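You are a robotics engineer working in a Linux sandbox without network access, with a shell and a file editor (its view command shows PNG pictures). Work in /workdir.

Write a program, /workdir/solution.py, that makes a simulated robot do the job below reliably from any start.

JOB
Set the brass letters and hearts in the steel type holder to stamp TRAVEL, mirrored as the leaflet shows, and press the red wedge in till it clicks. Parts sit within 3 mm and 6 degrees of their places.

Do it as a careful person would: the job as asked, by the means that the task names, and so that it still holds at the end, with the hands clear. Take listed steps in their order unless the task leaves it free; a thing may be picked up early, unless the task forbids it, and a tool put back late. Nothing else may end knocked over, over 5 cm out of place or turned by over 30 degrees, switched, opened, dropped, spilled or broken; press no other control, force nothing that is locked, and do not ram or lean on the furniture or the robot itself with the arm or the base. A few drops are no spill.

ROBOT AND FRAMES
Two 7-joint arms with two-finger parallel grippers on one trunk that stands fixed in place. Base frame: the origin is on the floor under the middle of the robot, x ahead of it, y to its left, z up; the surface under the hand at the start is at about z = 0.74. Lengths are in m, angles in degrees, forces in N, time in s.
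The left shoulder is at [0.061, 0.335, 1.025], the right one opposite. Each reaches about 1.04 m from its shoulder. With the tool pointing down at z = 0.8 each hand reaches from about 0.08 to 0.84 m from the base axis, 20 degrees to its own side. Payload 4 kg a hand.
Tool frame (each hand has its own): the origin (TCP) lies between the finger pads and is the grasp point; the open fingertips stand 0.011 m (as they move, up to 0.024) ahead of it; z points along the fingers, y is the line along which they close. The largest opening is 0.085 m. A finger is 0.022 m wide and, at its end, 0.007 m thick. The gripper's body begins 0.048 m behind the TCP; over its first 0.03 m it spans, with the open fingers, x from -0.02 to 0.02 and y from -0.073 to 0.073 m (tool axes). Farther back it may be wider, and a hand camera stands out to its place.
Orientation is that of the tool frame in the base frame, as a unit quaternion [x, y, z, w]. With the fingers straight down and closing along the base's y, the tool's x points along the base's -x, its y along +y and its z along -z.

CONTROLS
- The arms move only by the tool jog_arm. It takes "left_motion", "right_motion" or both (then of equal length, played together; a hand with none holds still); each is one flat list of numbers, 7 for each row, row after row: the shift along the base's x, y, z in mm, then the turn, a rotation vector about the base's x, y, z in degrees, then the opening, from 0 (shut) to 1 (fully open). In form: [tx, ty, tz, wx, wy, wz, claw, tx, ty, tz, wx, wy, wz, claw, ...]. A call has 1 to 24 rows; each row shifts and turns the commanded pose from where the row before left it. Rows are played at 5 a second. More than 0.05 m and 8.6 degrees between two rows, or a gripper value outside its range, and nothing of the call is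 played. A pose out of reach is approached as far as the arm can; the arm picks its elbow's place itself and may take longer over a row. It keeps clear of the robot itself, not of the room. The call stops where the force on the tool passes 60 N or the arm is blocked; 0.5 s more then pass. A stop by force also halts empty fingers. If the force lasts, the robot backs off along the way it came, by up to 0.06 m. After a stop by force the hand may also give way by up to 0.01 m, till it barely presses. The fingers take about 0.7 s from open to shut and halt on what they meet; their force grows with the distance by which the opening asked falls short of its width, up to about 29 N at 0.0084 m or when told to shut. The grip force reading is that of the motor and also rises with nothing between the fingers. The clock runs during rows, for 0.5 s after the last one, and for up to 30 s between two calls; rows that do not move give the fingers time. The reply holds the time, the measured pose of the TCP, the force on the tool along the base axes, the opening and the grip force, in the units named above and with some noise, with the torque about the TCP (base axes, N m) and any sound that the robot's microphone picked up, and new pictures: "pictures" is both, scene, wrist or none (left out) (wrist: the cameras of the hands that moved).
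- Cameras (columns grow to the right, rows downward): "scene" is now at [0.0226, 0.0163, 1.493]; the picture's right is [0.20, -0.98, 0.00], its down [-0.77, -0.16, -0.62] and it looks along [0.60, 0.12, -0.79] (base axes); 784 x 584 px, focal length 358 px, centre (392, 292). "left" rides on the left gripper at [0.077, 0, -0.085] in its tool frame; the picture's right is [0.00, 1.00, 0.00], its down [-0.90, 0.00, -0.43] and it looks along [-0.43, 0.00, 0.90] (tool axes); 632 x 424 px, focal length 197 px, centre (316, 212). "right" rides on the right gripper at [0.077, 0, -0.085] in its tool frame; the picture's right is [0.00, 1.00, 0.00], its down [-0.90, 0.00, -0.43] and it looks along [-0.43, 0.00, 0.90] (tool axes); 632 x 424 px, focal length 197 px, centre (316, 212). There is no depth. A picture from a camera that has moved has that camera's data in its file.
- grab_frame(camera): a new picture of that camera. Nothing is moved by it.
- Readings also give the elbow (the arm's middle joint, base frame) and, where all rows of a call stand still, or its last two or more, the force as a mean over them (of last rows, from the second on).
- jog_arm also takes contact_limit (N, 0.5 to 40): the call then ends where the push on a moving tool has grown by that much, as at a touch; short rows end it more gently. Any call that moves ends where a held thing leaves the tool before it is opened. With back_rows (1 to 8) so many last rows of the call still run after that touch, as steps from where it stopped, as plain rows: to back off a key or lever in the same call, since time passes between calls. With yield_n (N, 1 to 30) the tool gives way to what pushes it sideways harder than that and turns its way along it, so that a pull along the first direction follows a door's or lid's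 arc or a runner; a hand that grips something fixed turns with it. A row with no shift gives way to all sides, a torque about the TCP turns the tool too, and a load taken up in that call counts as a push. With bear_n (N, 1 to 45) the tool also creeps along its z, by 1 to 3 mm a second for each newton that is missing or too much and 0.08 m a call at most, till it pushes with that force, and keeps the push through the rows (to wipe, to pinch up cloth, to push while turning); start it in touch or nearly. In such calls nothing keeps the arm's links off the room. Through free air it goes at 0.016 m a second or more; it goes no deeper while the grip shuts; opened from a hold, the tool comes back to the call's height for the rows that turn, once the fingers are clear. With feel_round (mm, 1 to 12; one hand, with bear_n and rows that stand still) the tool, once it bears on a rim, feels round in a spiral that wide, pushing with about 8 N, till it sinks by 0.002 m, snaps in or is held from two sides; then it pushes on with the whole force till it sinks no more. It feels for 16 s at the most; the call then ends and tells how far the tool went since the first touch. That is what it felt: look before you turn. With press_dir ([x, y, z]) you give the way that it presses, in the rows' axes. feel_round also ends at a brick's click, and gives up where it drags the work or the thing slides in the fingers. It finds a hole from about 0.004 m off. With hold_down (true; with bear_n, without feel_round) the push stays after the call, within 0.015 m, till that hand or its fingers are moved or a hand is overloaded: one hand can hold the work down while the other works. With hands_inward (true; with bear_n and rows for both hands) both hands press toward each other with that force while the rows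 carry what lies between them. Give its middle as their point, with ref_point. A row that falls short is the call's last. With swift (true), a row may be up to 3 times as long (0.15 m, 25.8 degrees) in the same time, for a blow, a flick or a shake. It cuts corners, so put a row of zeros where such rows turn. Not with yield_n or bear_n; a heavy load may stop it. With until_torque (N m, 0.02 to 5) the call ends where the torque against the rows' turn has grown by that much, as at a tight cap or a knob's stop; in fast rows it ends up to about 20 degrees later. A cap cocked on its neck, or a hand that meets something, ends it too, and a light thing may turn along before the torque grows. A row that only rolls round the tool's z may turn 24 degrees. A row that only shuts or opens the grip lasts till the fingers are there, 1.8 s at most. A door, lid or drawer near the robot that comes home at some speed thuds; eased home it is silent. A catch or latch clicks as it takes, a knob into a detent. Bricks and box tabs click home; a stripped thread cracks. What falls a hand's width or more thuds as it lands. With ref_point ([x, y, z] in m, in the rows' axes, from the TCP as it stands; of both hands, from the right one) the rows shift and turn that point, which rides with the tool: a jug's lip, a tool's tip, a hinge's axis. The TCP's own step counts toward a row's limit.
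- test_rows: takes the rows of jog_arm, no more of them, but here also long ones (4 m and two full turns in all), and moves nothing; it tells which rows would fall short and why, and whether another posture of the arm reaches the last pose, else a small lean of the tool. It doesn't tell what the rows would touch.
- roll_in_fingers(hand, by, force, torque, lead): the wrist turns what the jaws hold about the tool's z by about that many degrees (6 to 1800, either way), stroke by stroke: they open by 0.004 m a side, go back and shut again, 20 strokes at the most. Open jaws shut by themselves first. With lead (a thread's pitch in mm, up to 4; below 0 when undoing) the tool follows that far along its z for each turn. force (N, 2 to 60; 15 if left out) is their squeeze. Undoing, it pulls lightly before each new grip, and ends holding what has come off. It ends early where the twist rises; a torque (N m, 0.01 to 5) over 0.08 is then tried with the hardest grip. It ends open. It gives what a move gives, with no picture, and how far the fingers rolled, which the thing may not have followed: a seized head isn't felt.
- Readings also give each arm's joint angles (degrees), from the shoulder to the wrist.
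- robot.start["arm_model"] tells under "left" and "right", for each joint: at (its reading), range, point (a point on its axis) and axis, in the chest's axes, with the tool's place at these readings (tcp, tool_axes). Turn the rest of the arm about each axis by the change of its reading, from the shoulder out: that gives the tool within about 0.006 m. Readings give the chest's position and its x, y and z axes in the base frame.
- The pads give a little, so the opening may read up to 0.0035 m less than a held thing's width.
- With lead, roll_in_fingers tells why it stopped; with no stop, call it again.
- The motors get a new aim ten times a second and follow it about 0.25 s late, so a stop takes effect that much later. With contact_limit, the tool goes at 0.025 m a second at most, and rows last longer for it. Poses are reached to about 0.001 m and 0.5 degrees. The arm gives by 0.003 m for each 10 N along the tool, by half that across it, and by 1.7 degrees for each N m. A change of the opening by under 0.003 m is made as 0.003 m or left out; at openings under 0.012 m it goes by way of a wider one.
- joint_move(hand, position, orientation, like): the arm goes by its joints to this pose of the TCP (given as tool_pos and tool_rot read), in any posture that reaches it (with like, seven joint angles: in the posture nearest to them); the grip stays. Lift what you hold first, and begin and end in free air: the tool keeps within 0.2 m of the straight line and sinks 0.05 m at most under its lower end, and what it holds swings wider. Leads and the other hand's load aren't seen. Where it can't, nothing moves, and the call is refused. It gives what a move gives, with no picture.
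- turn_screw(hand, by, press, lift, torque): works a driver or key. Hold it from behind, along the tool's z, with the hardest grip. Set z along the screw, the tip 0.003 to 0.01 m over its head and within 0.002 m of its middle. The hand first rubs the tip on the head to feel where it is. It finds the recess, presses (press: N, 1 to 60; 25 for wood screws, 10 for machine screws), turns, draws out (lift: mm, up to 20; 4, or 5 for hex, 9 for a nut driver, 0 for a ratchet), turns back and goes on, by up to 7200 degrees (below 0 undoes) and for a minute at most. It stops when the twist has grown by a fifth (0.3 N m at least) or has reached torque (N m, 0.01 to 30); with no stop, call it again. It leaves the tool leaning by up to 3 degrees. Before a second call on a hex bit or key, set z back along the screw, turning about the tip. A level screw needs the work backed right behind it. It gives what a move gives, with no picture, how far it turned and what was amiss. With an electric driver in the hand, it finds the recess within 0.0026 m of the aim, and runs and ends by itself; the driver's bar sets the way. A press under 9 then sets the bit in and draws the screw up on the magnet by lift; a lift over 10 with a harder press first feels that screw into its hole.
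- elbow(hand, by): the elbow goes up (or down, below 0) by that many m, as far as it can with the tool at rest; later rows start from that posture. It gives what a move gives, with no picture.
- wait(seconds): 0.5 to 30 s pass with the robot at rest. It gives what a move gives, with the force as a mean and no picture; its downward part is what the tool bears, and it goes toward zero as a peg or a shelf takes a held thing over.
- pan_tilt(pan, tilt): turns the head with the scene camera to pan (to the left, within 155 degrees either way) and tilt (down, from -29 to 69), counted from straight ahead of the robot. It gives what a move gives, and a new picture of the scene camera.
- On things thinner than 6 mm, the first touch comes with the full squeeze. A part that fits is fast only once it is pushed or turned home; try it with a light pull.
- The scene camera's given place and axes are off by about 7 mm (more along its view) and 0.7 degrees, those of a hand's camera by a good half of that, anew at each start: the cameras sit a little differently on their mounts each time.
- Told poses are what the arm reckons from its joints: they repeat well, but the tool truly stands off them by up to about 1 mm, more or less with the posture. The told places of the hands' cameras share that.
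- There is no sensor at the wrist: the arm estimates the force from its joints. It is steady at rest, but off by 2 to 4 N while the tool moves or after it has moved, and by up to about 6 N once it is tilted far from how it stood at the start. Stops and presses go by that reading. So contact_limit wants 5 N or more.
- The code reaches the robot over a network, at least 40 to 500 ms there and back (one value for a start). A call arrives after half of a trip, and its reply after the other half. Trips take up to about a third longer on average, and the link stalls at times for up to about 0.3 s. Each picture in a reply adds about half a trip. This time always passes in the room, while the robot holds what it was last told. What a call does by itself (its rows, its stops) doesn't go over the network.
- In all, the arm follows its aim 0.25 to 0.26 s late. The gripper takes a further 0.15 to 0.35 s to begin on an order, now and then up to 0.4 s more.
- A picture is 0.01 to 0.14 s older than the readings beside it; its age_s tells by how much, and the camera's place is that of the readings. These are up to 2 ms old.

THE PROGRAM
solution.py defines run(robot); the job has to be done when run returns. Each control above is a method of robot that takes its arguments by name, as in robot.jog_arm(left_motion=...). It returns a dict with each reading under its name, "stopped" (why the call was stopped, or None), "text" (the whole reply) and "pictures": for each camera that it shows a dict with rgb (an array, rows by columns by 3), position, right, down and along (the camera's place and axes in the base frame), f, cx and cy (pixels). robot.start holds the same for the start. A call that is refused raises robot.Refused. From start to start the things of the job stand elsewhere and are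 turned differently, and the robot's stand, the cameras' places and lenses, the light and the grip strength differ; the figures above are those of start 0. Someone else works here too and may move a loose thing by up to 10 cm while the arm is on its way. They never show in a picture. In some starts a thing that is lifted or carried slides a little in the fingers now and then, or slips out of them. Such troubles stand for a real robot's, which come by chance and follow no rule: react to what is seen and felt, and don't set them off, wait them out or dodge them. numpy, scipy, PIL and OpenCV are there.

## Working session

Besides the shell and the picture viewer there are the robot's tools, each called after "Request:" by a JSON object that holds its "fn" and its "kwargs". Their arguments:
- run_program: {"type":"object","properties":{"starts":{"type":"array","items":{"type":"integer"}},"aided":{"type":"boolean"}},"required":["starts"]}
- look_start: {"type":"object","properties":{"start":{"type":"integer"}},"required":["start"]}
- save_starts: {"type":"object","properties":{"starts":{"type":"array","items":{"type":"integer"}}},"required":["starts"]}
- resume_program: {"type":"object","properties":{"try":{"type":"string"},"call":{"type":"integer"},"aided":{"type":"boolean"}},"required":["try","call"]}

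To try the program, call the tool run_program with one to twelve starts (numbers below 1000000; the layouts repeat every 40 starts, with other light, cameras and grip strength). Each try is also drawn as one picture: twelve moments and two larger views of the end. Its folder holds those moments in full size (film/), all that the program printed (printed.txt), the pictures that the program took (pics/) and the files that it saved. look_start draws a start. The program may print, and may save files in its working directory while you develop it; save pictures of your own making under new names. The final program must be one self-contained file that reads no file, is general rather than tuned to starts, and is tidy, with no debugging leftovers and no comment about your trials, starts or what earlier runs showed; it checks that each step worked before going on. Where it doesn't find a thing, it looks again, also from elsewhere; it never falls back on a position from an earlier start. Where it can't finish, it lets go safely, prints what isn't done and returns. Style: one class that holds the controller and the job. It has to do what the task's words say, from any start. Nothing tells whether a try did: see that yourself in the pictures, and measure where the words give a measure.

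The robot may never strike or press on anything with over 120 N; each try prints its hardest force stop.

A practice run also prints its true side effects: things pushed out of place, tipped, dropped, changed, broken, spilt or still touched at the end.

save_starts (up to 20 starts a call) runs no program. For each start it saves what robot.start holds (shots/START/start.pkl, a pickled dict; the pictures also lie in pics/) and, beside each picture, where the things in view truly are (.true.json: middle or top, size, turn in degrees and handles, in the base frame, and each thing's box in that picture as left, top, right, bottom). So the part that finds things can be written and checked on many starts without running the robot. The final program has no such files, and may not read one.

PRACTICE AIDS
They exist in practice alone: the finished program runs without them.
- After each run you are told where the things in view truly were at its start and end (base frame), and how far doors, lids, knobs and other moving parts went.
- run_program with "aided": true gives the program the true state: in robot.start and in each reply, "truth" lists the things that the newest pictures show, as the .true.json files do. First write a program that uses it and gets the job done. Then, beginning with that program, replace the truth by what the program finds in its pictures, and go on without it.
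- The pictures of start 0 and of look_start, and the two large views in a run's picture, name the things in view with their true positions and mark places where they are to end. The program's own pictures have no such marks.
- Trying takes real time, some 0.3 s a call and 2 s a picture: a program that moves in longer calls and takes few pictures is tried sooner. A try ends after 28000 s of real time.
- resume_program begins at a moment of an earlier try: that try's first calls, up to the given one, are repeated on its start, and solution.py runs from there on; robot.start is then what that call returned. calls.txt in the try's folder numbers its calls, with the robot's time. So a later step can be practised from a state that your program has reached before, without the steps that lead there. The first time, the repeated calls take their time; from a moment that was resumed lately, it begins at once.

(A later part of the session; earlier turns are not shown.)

```bash
cd /workdir && cat src/10_head.py src/20_types.py src/30_motion.py
```

```text
"""Sets the brass type for TRAVEL in the steel holder and locks it with the red wedge.

Lengths are in metres and angles in degrees. A pose is a pair (position, rotation matrix) in the base frame.
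A part's own axes: x along the line of type (away from the handle), y from its nick to its back, z out of its face.
The holder has the axes of a part that is set in it, and its origin on the table under the middle of the channel.
"""
import contextlib
import itertools
from types import SimpleNamespace

import cv2
import numpy as np
from scipy import ndimage
from scipy.optimize import least_squares, minimize
from scipy.spatial.transform import Rotation

MM = 0.001
UP = np.array([0.0, 0.0, 1.0])
CORNERS = np.array(list(itertools.product((-0.5, 0.5), repeat=3)))

HANDS = ("left", "right")
POINTING_DOWN = np.diag([-1.0, 1.0, -1.0])
ELBOW_UP = (0, 20, 0, 85, 0, 80)  # joint angles of an arm that is not twisted
FULL_GAP = 85 * MM
FINGER_REACH = 23.5 * MM
SHUT_REACH = 24.3 * MM
FINGER_HALF_WIDTH = 11 * MM
CAMERA_MOUNT = np.array([77.0, 0.0, -85.0]) * MM
CAMERA_AXES = np.array([[0.0, -0.902, -0.431], [1.0, 0.0, 0.0], [0.0, -0.431, 0.902]])
# The hand as spheres (x, y, z, radius in mm, tool axes), mirrored in y. A finger's y counts from its pad.
FINGER = [(x, y, z, 0) for x in (-11, -5.5, 0, 5.5, 11) for y, z in ((0, 23.5), (7, 23.5), (0, 12), (8, 13))]
FINGER += [(x, y, z, 0) for x in (-13, 0, 13) for y, z in ((12, 10), (18, 0))]
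FINGER += [(-6, 9, -2, 8), (6, 9, -2, 8), (0, 20, -24, 16)]
PALM = [(0, 42, -52, 26), (0, 0, -90, 42), (0, 0, -150, 45), (0, 0, -230, 52), (0, 0, -310, 60), (82, 22, -97, 21)]
FREE_ROWS = 232  # the rows of a hand's picture in which the gripper never shows
BRASS = 0.2  # the levels of brassiness and redness at which a part begins
RED = 0.17
FACE_MARKING = 0.6  # the marking that tells a type's face from its plain sides
RAYS = np.array([(np.cos(angle), np.sin(angle)) for angle in np.radians(np.arange(0, 360, 9))])
MAP_HALF = (0.6, 0.8)
CRUISE = 85 * MM  # the height of the TCP over the table on its way
HOLDER_CLARITY = 0.095
MOST_MOVES = 80
DETOUR = 7  # the cost of setting a part down on its way

TABLE = 0.74
HOLDER_SIZE = np.array([187.5, 57.5, 18.2]) * MM
HANDLE_SIZE = np.array([77.0, 20.0, 19.0]) * MM
CHANNEL_MOUTH = np.array([157.8, 23.8]) * MM
CHANNEL_LENGTH = 156 * MM
CHANNEL_FLOOR = 8 * MM
TYPE_DEPTH = 22 * MM
TYPE_HEIGHT = 23 * MM
WEDGE_SIZE = np.array([16.0, 22.0, 21.0]) * MM
WEDGE_TIP = 12.3 * MM
WEDGE_TAPER = 5 * MM

# The line as the leaflet shows it, from the handle's end on.
LINE = ("heart", "L", "E", "V", "A", "R", "T", "heart")

# Each type: its width in mm, and the outlines of its mirrored sign in tenths of a mm from the middle of its face.
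TYPES = {
    "heart": (15.3, "-46,52 -58,42 -62,32 -62,12 -50,-6 0,-54 54,0 62,14 62,32 50,48 34,54 14,50 0,34 -22,54"),
    "L": (16.7, "-12,81 -16,75 -14,69 8,65 14,58 12,-62 4,-67 -18,-67 -36,-62 -48,-46 -54,-26 -66,-22 -70,-25 "
                "-66,-78 -64,-81 66,-81 70,-71 46,-63 42,-57 42,56 48,65 66,68 68,78 66,81"),
    "E": (16.6, "-54,80 -59,40 -55,32 -45,34 -37,55 -25,65 15,66 13,7 -8,7 -18,16 -26,35 -35,33 -35,-32 -23,-32 "
                "-21,-19 -13,-8 13,-6 16,-53 14,-63 6,-68 -29,-66 -37,-62 -47,-49 -55,-26 -67,-23 -69,-33 -65,-78 "
                "-60,-81 66,-80 69,-77 66,-69 49,-65 42,-57 41,38 44,63 65,68 68,78 65,81"),
    "V": (20.3, "-86,80 -88,72 -72,64 -60,54 -6,-78 -2,-82 6,-80 14,-68 66,60 72,66 84,68 88,78 84,82 16,82 12,78 "
                "16,68 30,66 34,58 0,-26 -8,-36 -42,52 -36,64 -18,70 -18,78 -22,82"),
    "A": (20.2, "-4,81 -64,-58 -72,-65 -84,-66 -86,-77 -82,-80 -18,-80 -16,-70 -34,-61 -32,-49 -24,-28 18,-26 34,-28 "
                "40,-46 40,-58 32,-65 18,-69 20,-80 82,-81 86,-70 68,-62 56,-48 10,71 2,81 / 4,38 12,30 26,-12 "
                "24,-14 -16,-11"),
    "R": (18.3, "-38,70 -52,52 -52,30 -48,18 -24,-2 -32,-6 -40,-16 -54,-58 -60,-62 -74,-58 -78,-68 -60,-80 -36,-78 "
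                "-24,-62 -18,-26 -12,-14 2,-6 22,-6 26,-10 24,-56 8,-68 8,-76 32,-78 76,-78 78,-68 74,-64 60,-62 "
                "52,-56 52,54 58,66 74,68 78,78 -12,80 / 22,68 26,66 26,8 2,6 -12,12 -20,18 -24,30 -20,56 -12,64 "
                "-2,68"),
    "T": (16.2, "-62,80 -67,46 -65,24 -53,26 -43,54 -34,62 -22,68 -13,64 -14,-56 -20,-64 -42,-68 -45,-78 -34,-82 "
                "41,-80 44,-78 41,-68 20,-66 13,-58 12,64 14,68 27,66 38,60 51,38 54,24 62,22 67,26 63,78 53,82"),
    "F": (15.6, "-58,80 -64,36 -56,32 -48,36 -42,54 -34,62 -20,68 6,68 10,64 10,8 8,4 -16,6 -30,34 -38,32 -40,28 "
                "-40,-34 -36,-40 -28,-38 -26,-24 -16,-12 -10,-8 10,-10 10,-60 0,-66 -18,-68 -20,-78 -16,-82 62,-80 "
                "64,-74 60,-68 42,-66 38,-58 36,56 42,64 62,70 64,78 58,82"),
    "K": (19.6, "-76,80 -78,71 -56,59 -14,8 -32,-7 -60,-55 -66,-63 -80,-68 -84,-77 -80,-80 -18,-81 -14,-71 -28,-67 "
                "-32,-61 -10,-22 4,-8 26,-5 30,-7 30,-56 24,-65 10,-71 10,-78 12,-81 82,-81 84,-73 80,-68 66,-67 "
                "58,-60 56,52 62,64 80,67 84,77 80,81 10,78 12,68 20,67 30,60 30,10 20,7 2,13 -30,50 -30,62 -16,69 "
                "-18,81"),
    "P": (15.9, "-46,71 -57,59 -63,41 -66,37 -66,30 -55,0 -32,-16 10,-20 13,-24 13,-59 4,-65 -11,-65 -15,-77 -10,-81 "
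                "63,-79 65,-69 46,-63 42,-55 40,28 44,61 63,67 65,77 59,81 -19,81 / -11,67 2,67 13,63 15,2 11,-4 "
                "-13,-4 -23,0 -32,16 -36,26 -32,49 -25,61"),
    "Y": (19.8, "-82,80 -85,72 -64,62 -56,54 -16,-19 -17,-58 -23,-64 -44,-67 -47,-70 -46,-79 39,-80 39,-67 23,-66 "
                "13,-59 12,-21 59,58 68,66 83,70 85,78 82,81 12,81 10,72 27,67 29,61 0,10 -10,0 -39,54 -39,60 -34,66 "
                "-20,71 -20,78 -28,81"),
}


class TypeSetter:
    """The controller of both arms, and the job."""

    def __init__(self, robot):
        self.robot = robot
        self.state = robot.start
        self.arms = self.read_arms()
        self.aim = {hand: self.pose(hand) for hand in HANDS}
        self.gap = dict.fromkeys(HANDS, FULL_GAP)
        self.parked = set()
        self.unreached = []
        self.pressing = False
        self.clicked = False
        self.mount = {camera: np.zeros(6) for camera in HANDS + ("scene",)}
        self.calibrated = set()
        self.signs = {}
        self.stencils = self.make_stencils()
        self.table = TABLE
        self.scene = self.bounds = self.heights = self.holder = self.held = None
        self.parts = []
        self.last_seen = {}
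        self.unsearched = []
        self.examined = []
        self.count = self.setbacks = self.detours = 0

    # ---------------------------------------------------------------- geometry

    @staticmethod
    def turn(axis, degrees):
        return Rotation.from_rotvec(np.radians(degrees) * np.asarray(axis, float)).as_matrix()

    @staticmethod
    def rotation(vector):
        return Rotation.from_rotvec(vector, degrees=True).as_matrix()

    @staticmethod
    def rotation_vector(matrix):
        return Rotation.from_matrix(matrix).as_rotvec(degrees=True)

    @staticmethod
    def unit(vector):
        return vector / max(np.linalg.norm(vector), 1e-9)

    @staticmethod
    def wrap(degrees):
        return (degrees + 180.0) % 360.0 - 180.0

    @staticmethod
    def heading(vector):
        return np.degrees(np.arctan2(vector[1], vector[0]))

    def tool_axes(self, yaw, lean=(0.0, 0.0, 0.0)):
        """The tool pointing down, turned by yaw about the vertical and then leaned by a level rotation vector."""
        return self.rotation(lean) @ self.turn(UP, yaw) @ POINTING_DOWN

    def yaw_and_lean(self, axes):
        lean = self.unit(np.cross(-UP, axes[:, 2])) * np.degrees(np.arccos(np.clip(-axes[2, 2], -1, 1)))
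        return self.heading(-self.rotation(-lean) @ axes[:, 0]), lean

    @staticmethod
    def compose(outer, inner):
        return outer[0] + outer[1] @ inner[0], outer[1] @ inner[1]

    @staticmethod
    def relative(frame, pose):
        return (pose[0] - frame[0]) @ frame[1], frame[1].T @ pose[1]

    @staticmethod
    def angle_between(axes, others):
        return np.degrees(np.arccos(np.clip((np.sum(axes * others) - 1) / 2, -1, 1)))

    @staticmethod
    def apart(point, other):
        """The distance between two points as seen from above."""
        return np.hypot(*(point - other)[:2])

    def over(self, point, height=0.0):
        """The place at a height over the table that is plumb with a point."""
        return np.array([*point[:2], self.table + height])

    def raised(self, pose, height):
        """A pose, lifted to a height over the table if it is lower."""
        return self.over(pose[0], max(height, pose[0][2] - self.table)), pose[1]

    # ---------------------------------------------------------------- arms

    def read_arms(self):
        """Shoulder, link lengths and the sense of the last joint of each arm."""
        arms = {}
        for hand in HANDS:
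            model = self.state["arm_model"][hand]
            shoulder, elbow, wrist = (np.array(model["point"][joint]) for joint in (1, 3, 5))
            arms[hand] = SimpleNamespace(
                shoulder=self.state["chest position"] + shoulder @ np.array(self.state["chest axes"]),
                upper=np.linalg.norm(elbow - shoulder), fore=np.linalg.norm(wrist - elbow),
                hand=np.linalg.norm(model["tcp"] - wrist),
                sense=np.sign(np.dot(model["axis"][6], model["tool_axes"][2])))
        return arms

    def pose(self, hand):
        return np.array(self.state[f"{hand}_tool_pos"]), Rotation.from_quat(self.state[f"{hand}_tool_rot"]).as_matrix()

    def force(self, hand):
        return np.array(self.state.get(f"{hand}_mean force", self.state[f"{hand}_contact_force"]))

    def forearm(self, hand, position, axes):
        """With the elbow up: the share of the arm's length in use, and the forearm's direction in the tool's axes."""
        arm = self.arms[hand]
        line = position - arm.hand * axes[:, 2] - arm.shoulder
        length = np.linalg.norm(line)
        line = line / length
        along = np.clip((length ** 2 + arm.fore ** 2 - arm.upper ** 2) / (2 * length * arm.fore), -1, 1)
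        forearm = along * line - np.sqrt(1 - along ** 2) * self.unit(UP - line[2] * line)
        return length / (arm.upper + arm.fore), forearm @ axes

    def present_forearm(self, hand):
        position, axes = self.pose(hand)
        return self.unit((position - self.state[f"{hand}_elbow"]) @ axes - self.arms[hand].hand * UP)

    def wrist_roll(self, hand, pose):
        """The reading that the last joint would have at a pose with the elbow up, by the shorter way round."""
        turn = self.heading(self.present_forearm(hand)) - self.heading(self.forearm(hand, *pose)[1])
        return self.state[f"{hand}_joint angles"][6] + self.wrap(self.arms[hand].sense * turn)

    def lift_elbow(self, hand):
        """Brings an elbow up that has swung far aside, where it might meet the other arm. Tells whether it had."""
        swung = np.linalg.norm(self.present_forearm(hand) - self.forearm(hand, *self.pose(hand))[1]) > 0.55
        if swung:
            with contextlib.suppress(self.robot.Refused):
                self.state = self.robot.elbow(hand=hand, by=0.3)
                self.aim[hand] = self.pose(hand)
        return swung

    def strain(self, hand, pose):
        """How awkward a pose is for the arm: 0 when easy, infinite when out of reach."""
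        stretch, forearm = self.forearm(hand, *pose)
        bend = np.degrees(np.arccos(forearm[2]))
        if not (0.38 < stretch < 0.984 and 18 < bend < 110 and np.hypot(*pose[0][:2]) > 0.3):
            return np.inf
        failures = sum(other == hand and self.apart(position, pose[0]) < 0.05 and self.angle_between(axes, pose[1]) < 12
                       for other, (position, axes) in self.unreached)
        roll = abs(self.wrap(self.wrist_roll(hand, pose)))
        return (max(0, stretch - 0.94) / 0.03) ** 2 + max(0, roll - 140) / 10 + 20 * failures

    def line(self, start, goal, step=45 * MM, winding=0):
        """Poses a row apart from start to goal, with so many full turns of the wrist added."""
        (yaw, lean), (goal_yaw, goal_lean) = self.yaw_and_lean(start[1]), self.yaw_and_lean(goal[1])
        spin = self.wrap(goal_yaw - yaw) + 360 * winding
        for rows in itertools.count(int(max(np.linalg.norm(goal[0] - start[0]) / step, abs(spin) / 8.3)) + 1):
            poses = [(start[0] + share * (goal[0] - start[0]),
                      self.tool_axes(yaw + share * spin, lean + share * (goal_lean - lean)))
                     for share in np.linspace(0, 1, rows + 1)]
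            if all(self.angle_between(before[1], after[1]) < 8.4 for before, after in zip(poses, poses[1:])):
                return poses[1:]

    def play(self, hand, poses, gap=None, rest=0, **options):
        """Runs the hand through the poses and rests so many rows. Tells whether it arrived."""
        if gap is not None:
            self.gap[hand] = gap
        poses = list(poses) or [self.aim[hand]]
        poses += poses[-1:] * rest
        while poses:
            batch, poses = poses[:24], poses[24:]
            rows = []
            for position, axes in batch:
                rows += [*(position - self.aim[hand][0]) / MM, *self.rotation_vector(axes @ self.aim[hand][1].T),
                         min(1.0, self.gap[hand] / FULL_GAP)]
                self.aim[hand] = (position, axes)
            self.state = self.robot.jog_arm(**{f"{hand}_motion": [float(value) for value in rows]}, **options)
            heard = self.state["text"].partition("heard")[2]
            self.clicked |= self.count == len(LINE) and ("snap" in heard or "click" in heard)
            position, axes = self.pose(hand)
            miss, twist = position - self.aim[hand][0], self.rotation_vector(axes @ self.aim[hand][1].T)
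            astray = np.linalg.norm(miss) > 4 * MM or np.linalg.norm(twist) > 2
            if self.state["stopped"] or astray and not self.pressing:
                self.aim[hand] = (position, axes)
                return False
        if not self.pressing and (np.linalg.norm(miss) < 1.5 * MM or "contact_limit" not in options):
            self.aim[hand] = (self.aim[hand][0] + 0.4 * miss, self.rotation(0.3 * twist) @ self.aim[hand][1])
        return True

    def move(self, hand, pose, step=45 * MM, **options):
        return self.play(hand, self.line(self.aim[hand], pose, step), **options)

    def shift(self, hand, by, step=15 * MM, **options):
        position, axes = self.aim[hand]
        return self.move(hand, (position + by, axes), step, **options)

    def turning_line(self, hand, start, goal, roll, step):
        """The line whose winding keeps the last joint, which starts at roll, inside its range."""
        sense, poses = self.arms[hand].sense, self.line(start, goal, step)
        headings = [self.heading(self.forearm(hand, *pose)[1]) for pose in [start] + poses]
        excess = round((roll - sense * self.wrap(np.diff(headings)).sum()) / 360)
        return self.line(start, goal, step, excess * sense) if excess else poses
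```

```bash
cd /workdir && cat src/50_plan.py | sed -n 1,330p
```

```text
    # ---------------------------------------------------------------- room for the hand

    def box_of(self, part):
        """A part as a box: (centre, axes, size)."""
        if part.axes is None:
            return part.centre, np.eye(3), np.array([28, 28, 24]) * MM
        return part.centre, part.axes, part.size

    def holder_boxes(self):
        if self.holder is None:
            return []
        origin, axes = self.holder
        handle = np.array([-HOLDER_SIZE[0] - HANDLE_SIZE[0], 0, HANDLE_SIZE[2]]) / 2
        return [(origin + UP * HOLDER_SIZE[2] / 2, axes, HOLDER_SIZE), (origin + axes @ handle, axes, HANDLE_SIZE)]

    def boxes(self, but=None, only_known=False):
        parts = self.known() if only_known else self.parts
        return [self.box_of(part) for part in parts if part is not but] + self.holder_boxes()

    @staticmethod
    def beyond(points, box):
        """How far points lie outside a box; below 0 inside it."""
        centre, axes, size = box
        excess = np.abs((points - centre) @ axes) - size / 2
        return np.linalg.norm(np.maximum(excess, 0), axis=-1) + np.minimum(excess.max(-1), 0)

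    def over_holder(self, point, margin=5 * MM):
        return any(self.beyond(self.over(point, HOLDER_SIZE[2] / 2), box) < margin for box in self.holder_boxes())

    def crowding(self, pose, gap, boxes):
        """A cost for how near the hand comes to the table and the boxes."""
        spheres = np.array(FINGER + PALM) * MM
        spheres[:len(FINGER), 1] += gap / 2
        spheres = np.vstack([spheres, spheres * (1, -1, 1, 1)])
        points, radii = pose[0] + spheres[:, :3] @ pose[1].T, spheres[:, 3]
        room = [(points[:, 2] - radii).min() - self.table] + [(self.beyond(points, box) - radii).min() for box in boxes]
        return np.sum((np.maximum(3 * MM - np.array(room), 0) / (1.3 * MM)) ** 2)

    def burden(self, hand, pose):
        """A cost for how awkward a pose is, and how far it takes the hand into what may be tall things."""
        strain = self.strain(hand, pose)
        return strain + 12 * np.log1p(self.intrusion(pose) / (30 * MM)) if np.isfinite(strain) else strain

    def intrusion(self, pose):
        """How deep the hand dips into the room that tall things may fill, summed over its spheres."""
        spheres = np.array(PALM + [(0, 16, 12, 14)]) * MM
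        spheres = np.unique(np.vstack([spheres, spheres * (1, -1, 1, 1)]), axis=0)
        around = np.array([(1, 0, -0.5), (-1, 0, -0.5), (0, 1, -0.5), (0, -1, -0.5)])[:, None] * spheres[:, 3:]
        points = pose[0] + spheres[:, :3] @ pose[1].T + around
        depth = self.height_at(points) - np.maximum(points[..., 2] - self.table, 60 * MM)
        return np.maximum(depth, 0).max(0).sum()

    # ---------------------------------------------------------------- getting about

    def park(self, hand):
        """Takes a hand up and out to its own side."""
        if hand not in self.parked:
            side = np.sign(self.arms[hand].shoulder[1])
            position, axes = self.aim[hand]
            back = np.clip(position, (0.0, -0.3, self.table + 0.2), (0.45, 0.3, np.inf))
            self.follow(hand, [self.raised(self.aim[hand], CRUISE), (back, self.tool_axes(self.yaw_and_lean(axes)[0])),
                               (self.over((0.33, 0.52 * side), 0.26), self.tool_axes(70 * side))])
            self.lift_elbow(hand)
            if self.twisted(hand) and self.pose(hand)[0][2] > self.table + 0.15:
                self.untwist(hand)
            self.parked.add(hand)

    def untwist(self, hand):
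        """Gives an arm its plain posture, if it finds a way there."""
        with contextlib.suppress(self.robot.Refused):
            self.state = self.robot.joint_move(
                hand=hand, position=self.state[f"{hand}_tool_pos"], orientation=self.state[f"{hand}_tool_rot"],
                like=[*ELBOW_UP, float(self.wrap(self.wrist_roll(hand, self.pose(hand))))])
            self.aim[hand] = self.pose(hand)

    def twisted(self, hand):
        """Whether the shoulder has swung so far round that it may run into its stop."""
        swing, lift = self.state[f"{hand}_joint angles"][:2]
        return abs(swing) > 130 or lift < -30

    def route(self, hand, waypoints):
        poses, start, roll = [], self.aim[hand], self.wrist_roll(hand, self.aim[hand])
        for goal in waypoints:
            if np.linalg.norm(goal[0] - start[0]) > 0.2 * MM or self.angle_between(goal[1], start[1]) > 0.2:
                poses += self.turning_line(hand, start, goal, roll, 30 * MM if self.held else 45 * MM)
                roll = self.wrap(self.wrist_roll(hand, goal))
            start = goal
        return poses

    def follow(self, hand, waypoints, **options):
        """Goes through the waypoints. It tries again where turning the wrist back or lifting an elbow may help."""
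        for _ in range(3):
            if self.play(hand, self.route(hand, waypoints), **options):
                return True
            roll = self.state[f"{hand}_joint angles"][6]
            if self.state["stopped"] or abs(roll) < 170 and not any([self.lift_elbow(other) for other in HANDS]):
                break
            position, axes = self.raised(self.aim[hand], CRUISE)
            self.move(hand, (position, axes))
            if abs(roll) >= 170:
                self.move(hand, (position, self.turn(UP, 100 * np.sign(roll) * self.arms[hand].sense) @ axes))
            waypoints = waypoints[-2:]
        return False

    def travel(self, hand, goal, **options):
        """Takes a hand to a pose over the tops of the parts, round or over what may be tall."""
        for other in HANDS:
            if other != hand or self.twisted(hand):
                self.park(other)
        self.parked.discard(hand)
        routes = []
        for height, cost in ((CRUISE, 0), (0.17, 30 * MM)):
            first, last = self.raised(self.aim[hand], height), self.raised(goal, height)
            open_ground = np.array([np.clip(min(first[0][0], last[0][0]) - 0.08, 0.4, 0.55),
                                    np.clip(last[0][1], -0.15, 0.15), self.table + max(height, 0.11)])
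            routes += [([first, last, goal], cost),
                       ([first, (open_ground, first[1]), (open_ground, last[1]), last, goal], cost + 10 * MM)]
        costs = [cost + max(map(self.intrusion, self.route(hand, route)), default=0) for route, cost in routes]
        arrived = self.follow(hand, routes[np.argmin(costs)][0], rest=2, **options)
        if not arrived and not self.dropped():
            self.unreached.append((hand, goal))
        return arrived

    def settle(self, hand, pose):
        """Takes out what is left of the error after a move."""
        for _ in range(3):
            miss = pose[0] - self.pose(hand)[0]
            if np.linalg.norm(miss[:2]) < 0.3 * MM:
                return
            self.play(hand, [(self.aim[hand][0] + miss, pose[1])], rest=1)

    # ---------------------------------------------------------------- looking

    def viewpoint(self, hand, points, eyes, near, turning=True):
        """The easiest pose, like the pose near, with the camera at one of the eyes and all the points in view."""
        outward = self.unit((np.mean(points, 0) - self.arms[hand].shoulder) * (1, 1, 0))
        attitudes = [near[1]]
        if turning:
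            attitudes += [self.tool_axes(yaw, lean * np.cross(outward, UP))
                          for yaw in range(0, 360, 15) for lean in (0, 10, 20, 32)]
        best, least = None, np.inf
        for axes in attitudes:
            for eye, cost in eyes:
                position = eye - axes @ CAMERA_MOUNT
                local = (points - eye) @ axes @ CAMERA_AXES
                slopes = local[:, :2] / np.maximum(local[:, 2:], 1e-3)
                cost += self.angle_between(axes, near[1]) / 60 + self.apart(position, near[0]) / 0.15
                cost += 8 * (1 + axes[2, 2])
                low = position[2] + FINGER_REACH * axes[2, 2] < self.table + 48 * MM
                if cost < least and not low and np.all((slopes > (-1.4, -0.93)) & (slopes < (1.4, 0.04))):
                    depth = self.intrusion((position, axes))
                    cost += self.strain(hand, (position, axes)) + depth / (4 * MM)
                    if cost < least and depth < 20 * MM:
                        best, least = (position, axes), cost
        return best

    def look(self, hand, points, eyes, near=None, turning=True):
        """A picture of the points from one of the eyes, or None. What it shows of the parts is noted."""
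        for _ in range(3):
            pose = self.viewpoint(hand, points, eyes, near or self.aim[hand], turning)
            if pose is None or self.dropped():
                break
            if self.travel(hand, pose, gap=None if self.held else 40 * MM):
                self.lift_elbow(hand)
                return self.snapshot(hand)
        return None

    def snapshot(self, camera):
        return self.develop(camera, self.robot.grab_frame(camera=camera)["pictures"][camera])

    def eyes_over(self, hand, point, heights=(0.165, 0.19, 0.22)):
        """Places for the camera above a point, each with a cost. After each setback they lie somewhere else."""
        point = point + 0.02 * min(self.setbacks, 3) * self.turn(UP, 137 * self.setbacks)[:, 0]
        inward = self.unit((self.arms[hand].shoulder - point) * (1, 1, 0))
        return [(self.over(point, height) + back * inward, back / 0.05 + (height - heights[0]) / 0.03)
                for back in (0, 0.04, 0.08, 0.13) for height in heights]

    def look_at(self, hand, point, eyes=None, near=None):
        view = self.look(hand, point + CORNERS * 36 * MM, eyes or self.eyes_over(hand, point), near)
        if view:
            self.note_parts(view)
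        return view

    def hand_for(self, point):
        """The hand to look at a point with: the one that is out already, unless the other is much better placed."""
        spans = {hand: self.apart(point, self.arms[hand].shoulder) for hand in HANDS}
        return min(HANDS, key=lambda hand: spans[hand] + 0.12 * (hand in self.parked or spans[hand] > 0.72))

    def shows(self, view, part):
        """Whether a picture has the colour of a part at its place."""
        patch = self.lattice((part.centre, np.eye(3)), (7 * MM, 7 * MM), MM)
        return self.flatten(view, self.colour_of(view, part.kind), patch).mean() > 0.2

    def plain(self, view, point):
        """Whether a hand's picture would show a part at this point well."""
        return self.readable(view, point) and self.in_sight(view, point + CORNERS * 26 * MM).all()

    def same_place(self, old, new):
        if old.axes is None:
            return self.apart(old.centre, new.centre) < 22 * MM
        return np.linalg.norm(old.centre - new.centre) < 13 * MM

    def note(self, parts):
        """Puts newly seen parts on the list, in place of what was there."""
        self.parts = parts + [old for old in self.parts if not any(self.same_place(old, new) for new in parts)]
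        self.map_heights()

    def note_parts(self, view):
        """Brings the list of parts and leads up to date with a hand's picture."""
        places = [part.centre for part in self.parts if part.kind != "wedge" and not self.over_holder(part.centre)]
        view.read = [part for part in self.read_types(view, places)
                     if self.on_table(part.centre) and not self.over_holder(part.centre)]
        self.note(view.read)
        self.parts = [part for part in self.parts if part.placed or not self.plain(view, part.centre)
                      or part.axes is not None and self.shows(view, part)]
        for lead in self.spot_parts(view):
            if self.plain(view, lead.centre):
                self.parts = [old for old in self.parts
                              if old.axes is not None or self.apart(old.centre, lead.centre) > 15 * MM] + [lead]
        self.unsearched = [spot for spot in self.unsearched if not self.plain(view, spot)]

    def survey(self):
        """With the arms out of the way, notes the leads that the scene picture gives."""
        for hand in HANDS:
            self.park(hand)
        self.scene = self.snapshot("scene")
        self.mark_bare(self.scene)
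        return self.read_scene()

    def read_scene(self):
        leads = self.spot_parts(self.scene)
        self.parts += [lead for lead in leads if not self.over_holder(lead.centre, 12 * MM)
                       and all(self.apart(lead.centre, part.centre) > 22 * MM for part in self.parts)]
        self.bound_heights()
        return leads + [part for part in self.parts if part.axes is not None]

    def feel_table(self, hand):
        """Finds the table's height with the shut fingertips."""
        spot = self.free_spots(self.holder[0])[0]
        above = (spot + UP * (SHUT_REACH + 14 * MM), self.tool_axes(self.yaw_and_lean(self.aim[hand][1])[0]))
        if self.travel(hand, above, gap=0.0):
            self.shift(hand, -28 * MM * UP, step=2 * MM, contact_limit=6)
            if self.state["stopped"] and abs(self.pose(hand)[0][2] - SHUT_REACH - self.table) > 1.5 * MM:
                self.table = self.pose(hand)[0][2] - SHUT_REACH
            self.shift(hand, 30 * MM * UP)

    def calibrate(self, hand):
        """Finds how a hand's camera sits on its mount, from views of the same types with the wrist turned round."""
        easy = np.array([0.5, 0.3 * self.arms[hand].shoulder[1], 0.0])
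        loose = [part.centre for part in self.parts if part.kind != "wedge" and not self.over_holder(part.centre)]
        views, trusted = [], self.known()
        for target in sorted(loose, key=lambda point: self.apart(point, easy))[:5]:
            yaw = self.yaw_and_lean(self.aim[hand][1])[0]
            sense = self.arms[hand].sense * (1 if self.state[f"{hand}_joint angles"][6] > 0 else -1)
            for turn, aside, height in ((0, 0, 0.165), (90, 0.07, 0.165), (180, 0, 0.23), (180, -0.07, 0.165),
                                        (270, 0, 0.165)):
                near = (target, self.tool_axes(yaw + sense * turn))
                view = self.look_at(hand, target, self.eyes_over(hand, target + aside * near[1][:, 1], (height,)), near)
                if view and view.read:
                    views.append(view)
                    target = min((part.centre for part in view.read), key=lambda point: self.apart(point, target))
                elif turn == 0:
                    break
            if len(views) >= 4 and self.solve_mount(hand, views):
                self.calibrated.add(hand)
                self.parts = [part for part in self.parts if part.axes is None or any(part is old for old in trusted)]
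                for view in views:
                    self.place_camera(view, self.mount[hand])
                    self.note_parts(view)
                return
        raise RuntimeError(f"the {hand} camera could not be checked")

    def solve_mount(self, hand, views):
        """Sets the mount that makes the views agree on the places of the types. Tells whether there is one."""
        marks, tracks = [], []
        for view in views:
            self.place_camera(view, self.mount[hand])
            for part in view.read:
                face = part.centre + UP * TYPE_HEIGHT / 2
                same = [index for index, (kind, place) in enumerate(marks)
                        if kind == part.kind and self.apart(place, face) < 28 * MM]
                marks += [] if same else [(part.kind, face)]
                tracks.append((view, self.project(view, face), same[0] if same else len(marks) - 1))

        def misfit(unknowns):
            errors = []
            for view, pixel, index in tracks:
                self.place_camera(view, unknowns[:6])
                errors += [*(self.cast(view, pixel, marks[index][1][2]) - marks[index][1])[:2] / MM
                           - unknowns[6 + 2 * index:8 + 2 * index]]
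            return np.concatenate([errors, unknowns[:6] * (0.03, 0.03, 0.03, 0.4, 0.4, 0.4)])

        fit = least_squares(misfit, np.zeros(6 + 2 * len(marks)), loss="soft_l1", f_scale=0.4)
        sound = len(tracks) - len(marks) >= 5 and np.percentile(np.abs(fit.fun[:-6]), 85) < 0.6
        if sound:
            self.mount[hand] = fit.x[:6]
        return sound

    def ready(self, hand):
        """The hand, once its camera has been checked."""
        if not self.calibrated:
            self.feel_table(hand)
        if hand not in self.calibrated:
            self.calibrate(hand)
        return hand

    # ---------------------------------------------------------------- finding the holder and the parts

    def move_holder(self, pose):
        """Notes a new pose of the holder, which takes along what is in it."""
        for part in self.known():
            if self.over_holder(part.centre, 0):
                part.centre, part.axes = self.compose(pose, self.relative(self.holder, (part.centre, part.axes)))
        self.holder = pose
        self.map_heights()

    def view_holder(self, hand, guess, reach, heights=(0.165, 0.21, 0.25)):
        """Looks at the whole holder and notes its pose. Gives the picture, or None if the holder isn't there."""
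        for _ in range(3):
            points = guess[0] + UP * HOLDER_SIZE[2] + (CORNERS * (HOLDER_SIZE + 2 * reach) * (1, 1, 0)) @ guess[1].T
            eyes = [(eye + along * guess[1][:, 0], cost) for along in (-0.02, 0, 0.02)
                    for eye, cost in self.eyes_over(hand, guess[0], heights)]
            view = self.look(hand, points, eyes)
            pose, clarity = self.fit_holder(view, guess, (0.1, reach)) if view else (None, 0)
            if clarity < HOLDER_CLARITY:
                break
            if np.all(np.abs(self.relative(guess, pose)[0]) < reach - MM):
                self.move_holder(pose)
                return view
```

```bash
cd /workdir && cat src/50_plan.py | sed -n 331,640p
```

```text
            guess = pose
        return None

    def find_holder(self):
        """Finds the holder in the scene picture, and then from close by."""
        first = self.holder is None
        for attempt in range(4):
            if attempt:
                self.turn_head(attempt)
            for guess in self.spot_holders(self.survey()):
                if first:
                    self.holder = guess
                    self.bound_heights()
                view = self.view_holder(self.ready(self.hand_for(guess[0])), guess, 30 * MM)
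                if view and first:
                    self.mount["scene"][:3] = (self.holder[0] - guess[0]) @ self.scene.axes / MM
                    self.place_camera(self.scene, self.mount["scene"])
                    self.parts = self.known()
                    self.read_scene()
                if view:
                    return view
        raise RuntimeError("the holder was not found")

    def turn_head(self, attempt):
        pan, tilt = self.robot.start["head pan, tilt"]
        self.state = self.robot.pan_tilt(pan=pan + 12 * (-1) ** attempt * (attempt % 3), tilt=min(tilt + 4, 65))

    def in_line(self):
        """The known parts in the channel, from the handle on, each with its pose in the holder."""
        placed = [(part, *self.relative(self.holder, (part.centre, part.axes))) for part in self.known()]
        inside = [entry for entry in placed if np.all(np.abs(entry[1][:2]) < CHANNEL_MOUTH / 2)]
        return sorted(inside, key=lambda entry: entry[1][0])

    def strays(self, but):
        """The known parts in the channel, but one, that don't belong where they are."""
        return [part for part, _, _ in self.in_line() if not part.placed and part is not but]

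    def place_of(self, index):
        """The pose in the holder of the part with this number, the wedge being the last."""
        sizes = [self.size_of(kind) for kind in (LINE + ("wedge",))[:index + 1]]
        along = sum(size[0] for size in sizes) - sizes[-1][0] / 2 - CHANNEL_LENGTH / 2
        return np.array([along, 0.0, CHANNEL_FLOOR + sizes[-1][2] / 2]), np.eye(3)

    def read_channel(self, view):
        """Reads the types in the channel and counts those that stand right, from the handle on."""
        plane = (self.holder[0] + UP * (CHANNEL_FLOOR + TYPE_HEIGHT), self.holder[1])
        self.parts = [part for part in self.parts if part.axes is None
                      or not (self.over_holder(part.centre, 0) and self.plain(view, part.centre))]
        self.note(self.read_plane(view, plane, (CHANNEL_LENGTH / 2, 4 * MM)))
        self.note_parts(view)
        self.count = 0
        for index, (part, centre, axes) in enumerate(self.in_line()):
            part.placed = (index == self.count < len(LINE) and part.kind == LINE[index] and not part.askew
                           and self.angle_between(axes, np.eye(3)) < 12 and abs(centre[1]) < 3.5 * MM)
            self.count += part.placed

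    def read_line(self, hand):
        """Looks at the holder and reads the line; once more from higher up if something in it stays unread."""
        for heights in ((0.165, 0.21, 0.25), (0.2, 0.24)):
            view = self.view_holder(hand, self.holder, 10 * MM, heights) or self.find_holder()
            self.read_channel(view)
            if not any(part.kind is None and self.over_holder(part.centre) for part in self.parts):
                break
        return view

    def examine(self, lead, kind):
        """Looks at a lead from above and, unless that settles it, from four sides to see how it lies."""
        self.examined.append((kind == "wedge", lead.centre))
        hand, centre = self.ready(self.hand_for(lead.centre)), lead.centre
        on_holder = self.over_holder(centre, 0)
        fallen = kind in self.last_seen and self.apart(centre, self.last_seen[kind]) < 0.3
        views = [self.read_line(hand) if on_holder else self.look_at(hand, centre)]
        square = self.heading(self.holder[1][:, 0])
        if views[0] is None:
            return
        if not on_holder and (outline := self.outline(views[0], kind, centre)):
            box = self.fit_lying([outline], kind, centre)
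            centre, square = box.centre, self.heading(box.axes[:, np.abs(box.axes[2]).argmin()])
            if box.match < (-4 if fallen else -2.2):
                return
        elif not fallen:
            return
        for turn in (45, 135, 225, 315):
            settled = any(self.apart(part.centre, centre) < 8 * MM for part in self.loose())
            if settled or kind != self.wanted() or turn == 45 and not self.leads_near(centre, 30 * MM):
                return
            eyes = [(self.over(centre, height) + span * self.turn(UP, square + turn)[:, 0], cost)
                    for span, height, cost in ((0.13, 0.16, 0), (0.1, 0.16, 1), (0.12, 0.2, 2), (0.07, 0.17, 4))]
            views += filter(None, [self.look_at(hand, centre, eyes)])
        outlines = [] if on_holder else list(filter(None, (self.outline(view, kind, centre) for view in views)))
        part = self.fit_part(outlines, kind, centre)
        if fallen and (part is None or self.over_holder(part.centre)):
            part = self.carve(views, kind, centre)
        if part and (kind == "wedge" or part.askew or fallen and part.axes[2, 2] < 0.5):
            self.note([part])

    def leads_near(self, point, distance):
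        return [part for part in self.parts if part.axes is None and self.apart(part.centre, point) < distance]

    def known(self):
        return [part for part in self.parts if part.axes is not None]

    def best_lead(self, kind, expected, attempt):
        """The lead of a kind's colour that is nearest to where it is expected, and that this attempt hasn't tried."""
        red = kind == "wedge"
        tried = [point for was_red, point in self.examined if was_red == red]
        leads = [lead for lead in self.leads_near(self.holder[0], 0.45 + 0.05 * attempt)
                 if (lead.kind == "wedge") == red
                 and sum(self.apart(lead.centre, point) < 18 * MM for point in tried) <= attempt]
        return min(leads, default=None,
                   key=lambda lead: self.apart(lead.centre, expected) + self.height_at(lead.centre[None])[0])

    def loose(self):
        """The known parts that don't yet stand in their places."""
        return [part for part in self.known() if not part.placed]

    def wanted(self):
        return (LINE + ("wedge",))[self.count]

    def find(self, kind):
        """A loose part of this kind, after a search for all of them that the line needs; None if it needs none now."""
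        for attempt in range(4):
            if attempt:
                self.setbacks += 1
                self.turn_head(attempt)
                self.survey()
            expected = self.over(self.last_seen.get(kind, self.holder[0]), TYPE_HEIGHT / 2)
            radius = 0.1 * attempt + 0.13 * (kind in self.last_seen)
            spots = self.lattice((expected, np.eye(3)), (radius, radius), 0.04).reshape(-1, 3)
            self.unsearched = [spot for spot in spots[self.height_at(spots) < 60 * MM]
                               if self.apart(spot, expected) < radius and self.on_table(spot)]
            for _ in range(30):
                if kind != self.wanted():
                    return None
                loose = [part for part in self.loose() if part.kind == kind]
                if loose and (attempt > 1 or len(loose) >= LINE[self.count:].count(kind)):
                    return min(loose, key=lambda part: (not self.over_holder(part.centre),
                                                        self.apart(part.centre, self.holder[0])))
                lead = self.best_lead(kind, expected, attempt)
                self.unsearched.sort(key=lambda spot: self.apart(spot, expected))
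                if lead and (not self.unsearched or self.apart(lead.centre, expected) < radius + 0.1):
                    self.examine(lead, kind)
                elif self.unsearched:
                    spot = self.unsearched.pop(0)
                    self.look_at(self.ready(self.hand_for(spot)), spot)
                else:
                    break
        raise RuntimeError(f"the {kind} was not found")

    def confirm(self, part, plan):
        """The part as the hand that is to take it sees it just before, or None if it isn't as it was."""
        self.ready(plan.hand)
        self.last_seen[part.kind] = part.centre
        view = self.look_at(plan.hand, part.centre, near=plan.pose)
        if view is None:
            return None
        self.parts = [other for other in self.parts if not self.same_place(other, part)]
        seen = []
        if part.askew:
            seen = [part] if self.shows(view, part) else []
        elif part.match > 0:
            face = (part.centre + part.axes[:, 2] * TYPE_HEIGHT / 2, part.axes)
            seen = [again for again in self.read_plane(view, face, (10 * MM, 10 * MM)) if again.kind == part.kind]
        elif outline := self.outline(view, part.kind, part.centre):
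            again = self.fit_outline([outline], part.kind, (part.centre, part.axes))
            shift = self.apart(again.centre, part.centre)
            if again.match > -1.2 and shift < 4 * MM:
                seen = [again]
            elif shift < 7 * MM and part.axes[2, 2] < 0.98:
                seen = [part]
        if not seen:
            return self.note_parts(view)
        self.note(seen[:1])
        return seen[0]

    # ---------------------------------------------------------------- planning a move

    def free_spots(self, near, but=None):
        """Places on the table with room all round that both hands reach well, the best first."""
        points = self.lattice((np.array([0.5, 0.0, self.table]), np.eye(3)), (0.12, 0.24), 0.02).reshape(-1, 3)
        room = np.minimum(np.min([self.beyond(points, box) for box in self.boxes(but)], 0), 0.08)
        edge = self.height_at(points, ndimage.maximum_filter(self.heights, 11))
        brink = np.array([not self.on_table(point - (0.13, 0, 0)) for point in points])
        cost = (((0.08 - room) / 0.02) ** 2 + edge / 0.05 + 3 * brink + np.abs(points[:, 1]) / 0.1
                + np.abs(points[:, 0] - 0.48) / 0.1 + np.linalg.norm((points - near)[:, :2], axis=1) / 0.3)
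        spots = []
        for point in points[np.argsort(cost)]:
            if len(spots) < 3 and all(self.apart(point, other) > 0.06 for other in spots):
                spots.append(point)
        return spots

    def grip_on(self, part, hand, closing, tilt, tip, boxes):
        """A grip with the fingertips' middle at tip, leaned about the line along which the fingers close."""
        axes = self.turn(closing, tilt) @ np.array([np.cross(closing, -UP), closing, -UP]).T
        pose = (tip - FINGER_REACH * axes[:, 2], axes)
        width = np.abs(closing @ part.axes) @ part.size
        grip = SimpleNamespace(part=part, hand=hand, pose=pose, width=width, cost=self.burden(hand, pose), goal=None,
                               seat=self.seat_of(part, pose), opening=width + 13 * MM, detour=False)
        if np.isfinite(grip.cost):
            cost, grip.opening = min((self.crowding(pose, width + play * MM, boxes) + extra, width + play * MM)
                                     for play, extra in ((13, 0), (9, 0.5), (6, 2)))
            grip.cost += cost + 0.5 * self.crowding(pose, width - 6 * MM, boxes) + 0.5 * (hand in self.parked)
        return grip

    def seat_of(self, part, pose):
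        """The pose that a part has in the hand once the fingers have shut on it and squared it."""
        centre, axes = self.relative(pose, (part.centre, part.axes))
        across = axes[:, np.abs(axes[1]).argmax()]
        return centre * (1, 0, 1), Rotation.from_rotvec(np.cross(across, (0, np.sign(across[1]), 0))).as_matrix() @ axes

    def tool_for(self, seat, pose):
        """The tool's pose that brings a part with this seat in the hand to a pose."""
        axes = pose[1] @ seat[1].T
        return pose[0] - axes @ seat[0], axes

    def plan(self, part, hands=HANDS):
        """The best next move for a part: into the holder, or else to a free spot, nearer to upright if it can be."""
        boxes = [box for box in self.boxes(part) if self.apart(box[0], part.centre) < 0.35]
        height = np.abs(part.axes[2]) @ part.size
        level = [self.unit(axis * (1, 1, 0)) for axis in part.axes.T if abs(axis[2]) < 0.8]
        closings = [sign * axis for axis in level for sign in (1, -1)]
        plans = []
        if part.axes[2, 2] > 0.98 and not part.askew and part.kind == self.wanted() and not self.strays(part):
            plans = self.insertions(part, hands, closings, height, boxes)
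        elif part.axes[2, 2] < 0.98:
            plans = self.tippings(part, hands, closings, height, boxes)
        best, detour = self.cheapest(plans), DETOUR * (1 + self.detours)
        if best is None or best.cost > detour:
            removal = self.cheapest(self.removals(part, hands, closings, height, boxes))
            if removal and (best is None or removal.cost + detour < best.cost):
                best, removal.detour = removal, not part.askew
        return best

    @staticmethod
    def cheapest(plans):
        return min((plan for plan in plans if plan.cost < 80), key=lambda plan: plan.cost, default=None)

    def insertions(self, part, hands, closings, height, boxes):
        grips = []
        place = self.compose(self.holder, self.place_of(self.count))
        forward = self.unit(part.axes[:, 0] * (1, 1, 0))
        for hand, closing, tilt in itertools.product(hands, closings, (0, 6, -6, 12, -12, 18, -18)):
            if abs(closing @ part.axes[:, 1]) > 0.9:
                # The fingers stay above the rim, and flush with the side that meets the line.
                backward_lean = max(0.0, self.turn(closing, tilt)[:, 2] @ -forward)
                offset = FINGER_HALF_WIDTH - part.size[0] / 2 + MM + 8 * MM * backward_lean
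                rise = HOLDER_SIZE[2] - CHANNEL_FLOOR + 1.5 * MM + FINGER_HALF_WIDTH * abs(np.sin(np.radians(tilt)))
                tip = part.centre + offset * forward + (rise - height / 2) * UP
                grips.append(self.grip_on(part, hand, closing, tilt, tip, boxes))
                pose = self.tool_for(grips[-1].seat, place)
                grips[-1].cost += self.burden(hand, pose) + abs(tilt) / 8
        return grips

    @staticmethod
    def resting(part, spot, axes):
        """The pose of a part that rests on a spot of the table with these axes."""
        return spot + UP * (np.abs(axes[2]) @ part.size / 2 + 4 * MM * part.askew), axes

    def with_goal(self, grips, goals):
        """Gives each of the best grips its best goal: a free spot, with one of the attitudes goals(grip)."""
        grips = sorted((grip for grip in grips if np.isfinite(grip.cost)), key=lambda grip: grip.cost)[:8]
        if grips:
            spots, boxes = self.free_spots(grips[0].part.centre, grips[0].part), self.boxes(grips[0].part)
        for grip in grips:
            least = np.inf
            for rank, spot in enumerate(spots):
                for axes in goals(grip):
                    goal = self.resting(grip.part, spot, axes)
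                    pose = self.tool_for(grip.seat, goal)
                    cost = rank / 2 + self.burden(grip.hand, pose) + self.angle_between(pose[1], grip.pose[1]) / 180
                    if cost < least and (cost := cost + self.crowding(pose, grip.opening, boxes)) < least:
                        least, grip.goal = cost, goal
            grip.cost += least
        return grips

    def tippings(self, part, hands, closings, height, boxes):
        grips = []
        for hand, closing, tilt in itertools.product(hands, closings, (55, -55, 35, -35)):
            roll = self.turn(closing, -90 * np.sign(tilt))
            if (roll @ part.axes)[2, 2] > part.axes[2, 2] + 0.5:
                rise = max(2.5 * MM + FINGER_HALF_WIDTH * abs(np.sin(np.radians(tilt))) - height / 2, 0)
                tip = part.centre + rise * UP + 1.5 * MM * roll[2]
                grips.append(self.grip_on(part, hand, closing, tilt, tip, boxes))
                grips[-1].rolled = roll @ grips[-1].pose[1] @ grips[-1].seat[1]
        return self.with_goal(grips, lambda grip: [self.turn(UP, yaw) @ grip.rolled for yaw in range(0, 360, 20)])

    def removals(self, part, hands, closings, height, boxes):
        grips = []
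        if part.askew:  # its box may reach well above it, so the fingers go to the foot
            depths = [(height + 0.5 * MM, 0), (height - 2 * MM, 6), (height - 5 * MM, 14)]
        else:
            depths = [(11.5 * MM, 0), (7 * MM, 2), (4.5 * MM, 5)]
        for hand, closing, tilt, offset, (depth, cost) in itertools.product(
                hands, closings, (0, 12, -12, 25, -25), (0, 5, -5, 9, -9), depths):
            rise = height / 2 - depth + 0.7 * FINGER_HALF_WIDTH * abs(np.sin(np.radians(tilt)))
            grips.append(self.grip_on(part, hand, closing, tilt,
                                      part.centre + offset * MM * np.cross(closing, UP) + rise * UP, boxes))
            grips[-1].cost += cost + abs(tilt) / 12 + (offset / 6) ** 2 + part.askew * grips[-1].width / (4 * MM)
        if abs(part.axes[2, 2]) > 0.9:
            turn = self.heading(self.holder[1][:, 1]) - self.heading(part.axes[:, 1])
        else:
            turn = 90 - self.heading(part.axes[:, 2])
        return self.with_goal(grips, lambda grip: [self.turn(UP, turn + half) @ grip.pose[1] @ grip.seat[1]
                                                   for half in (0, 180)])
```

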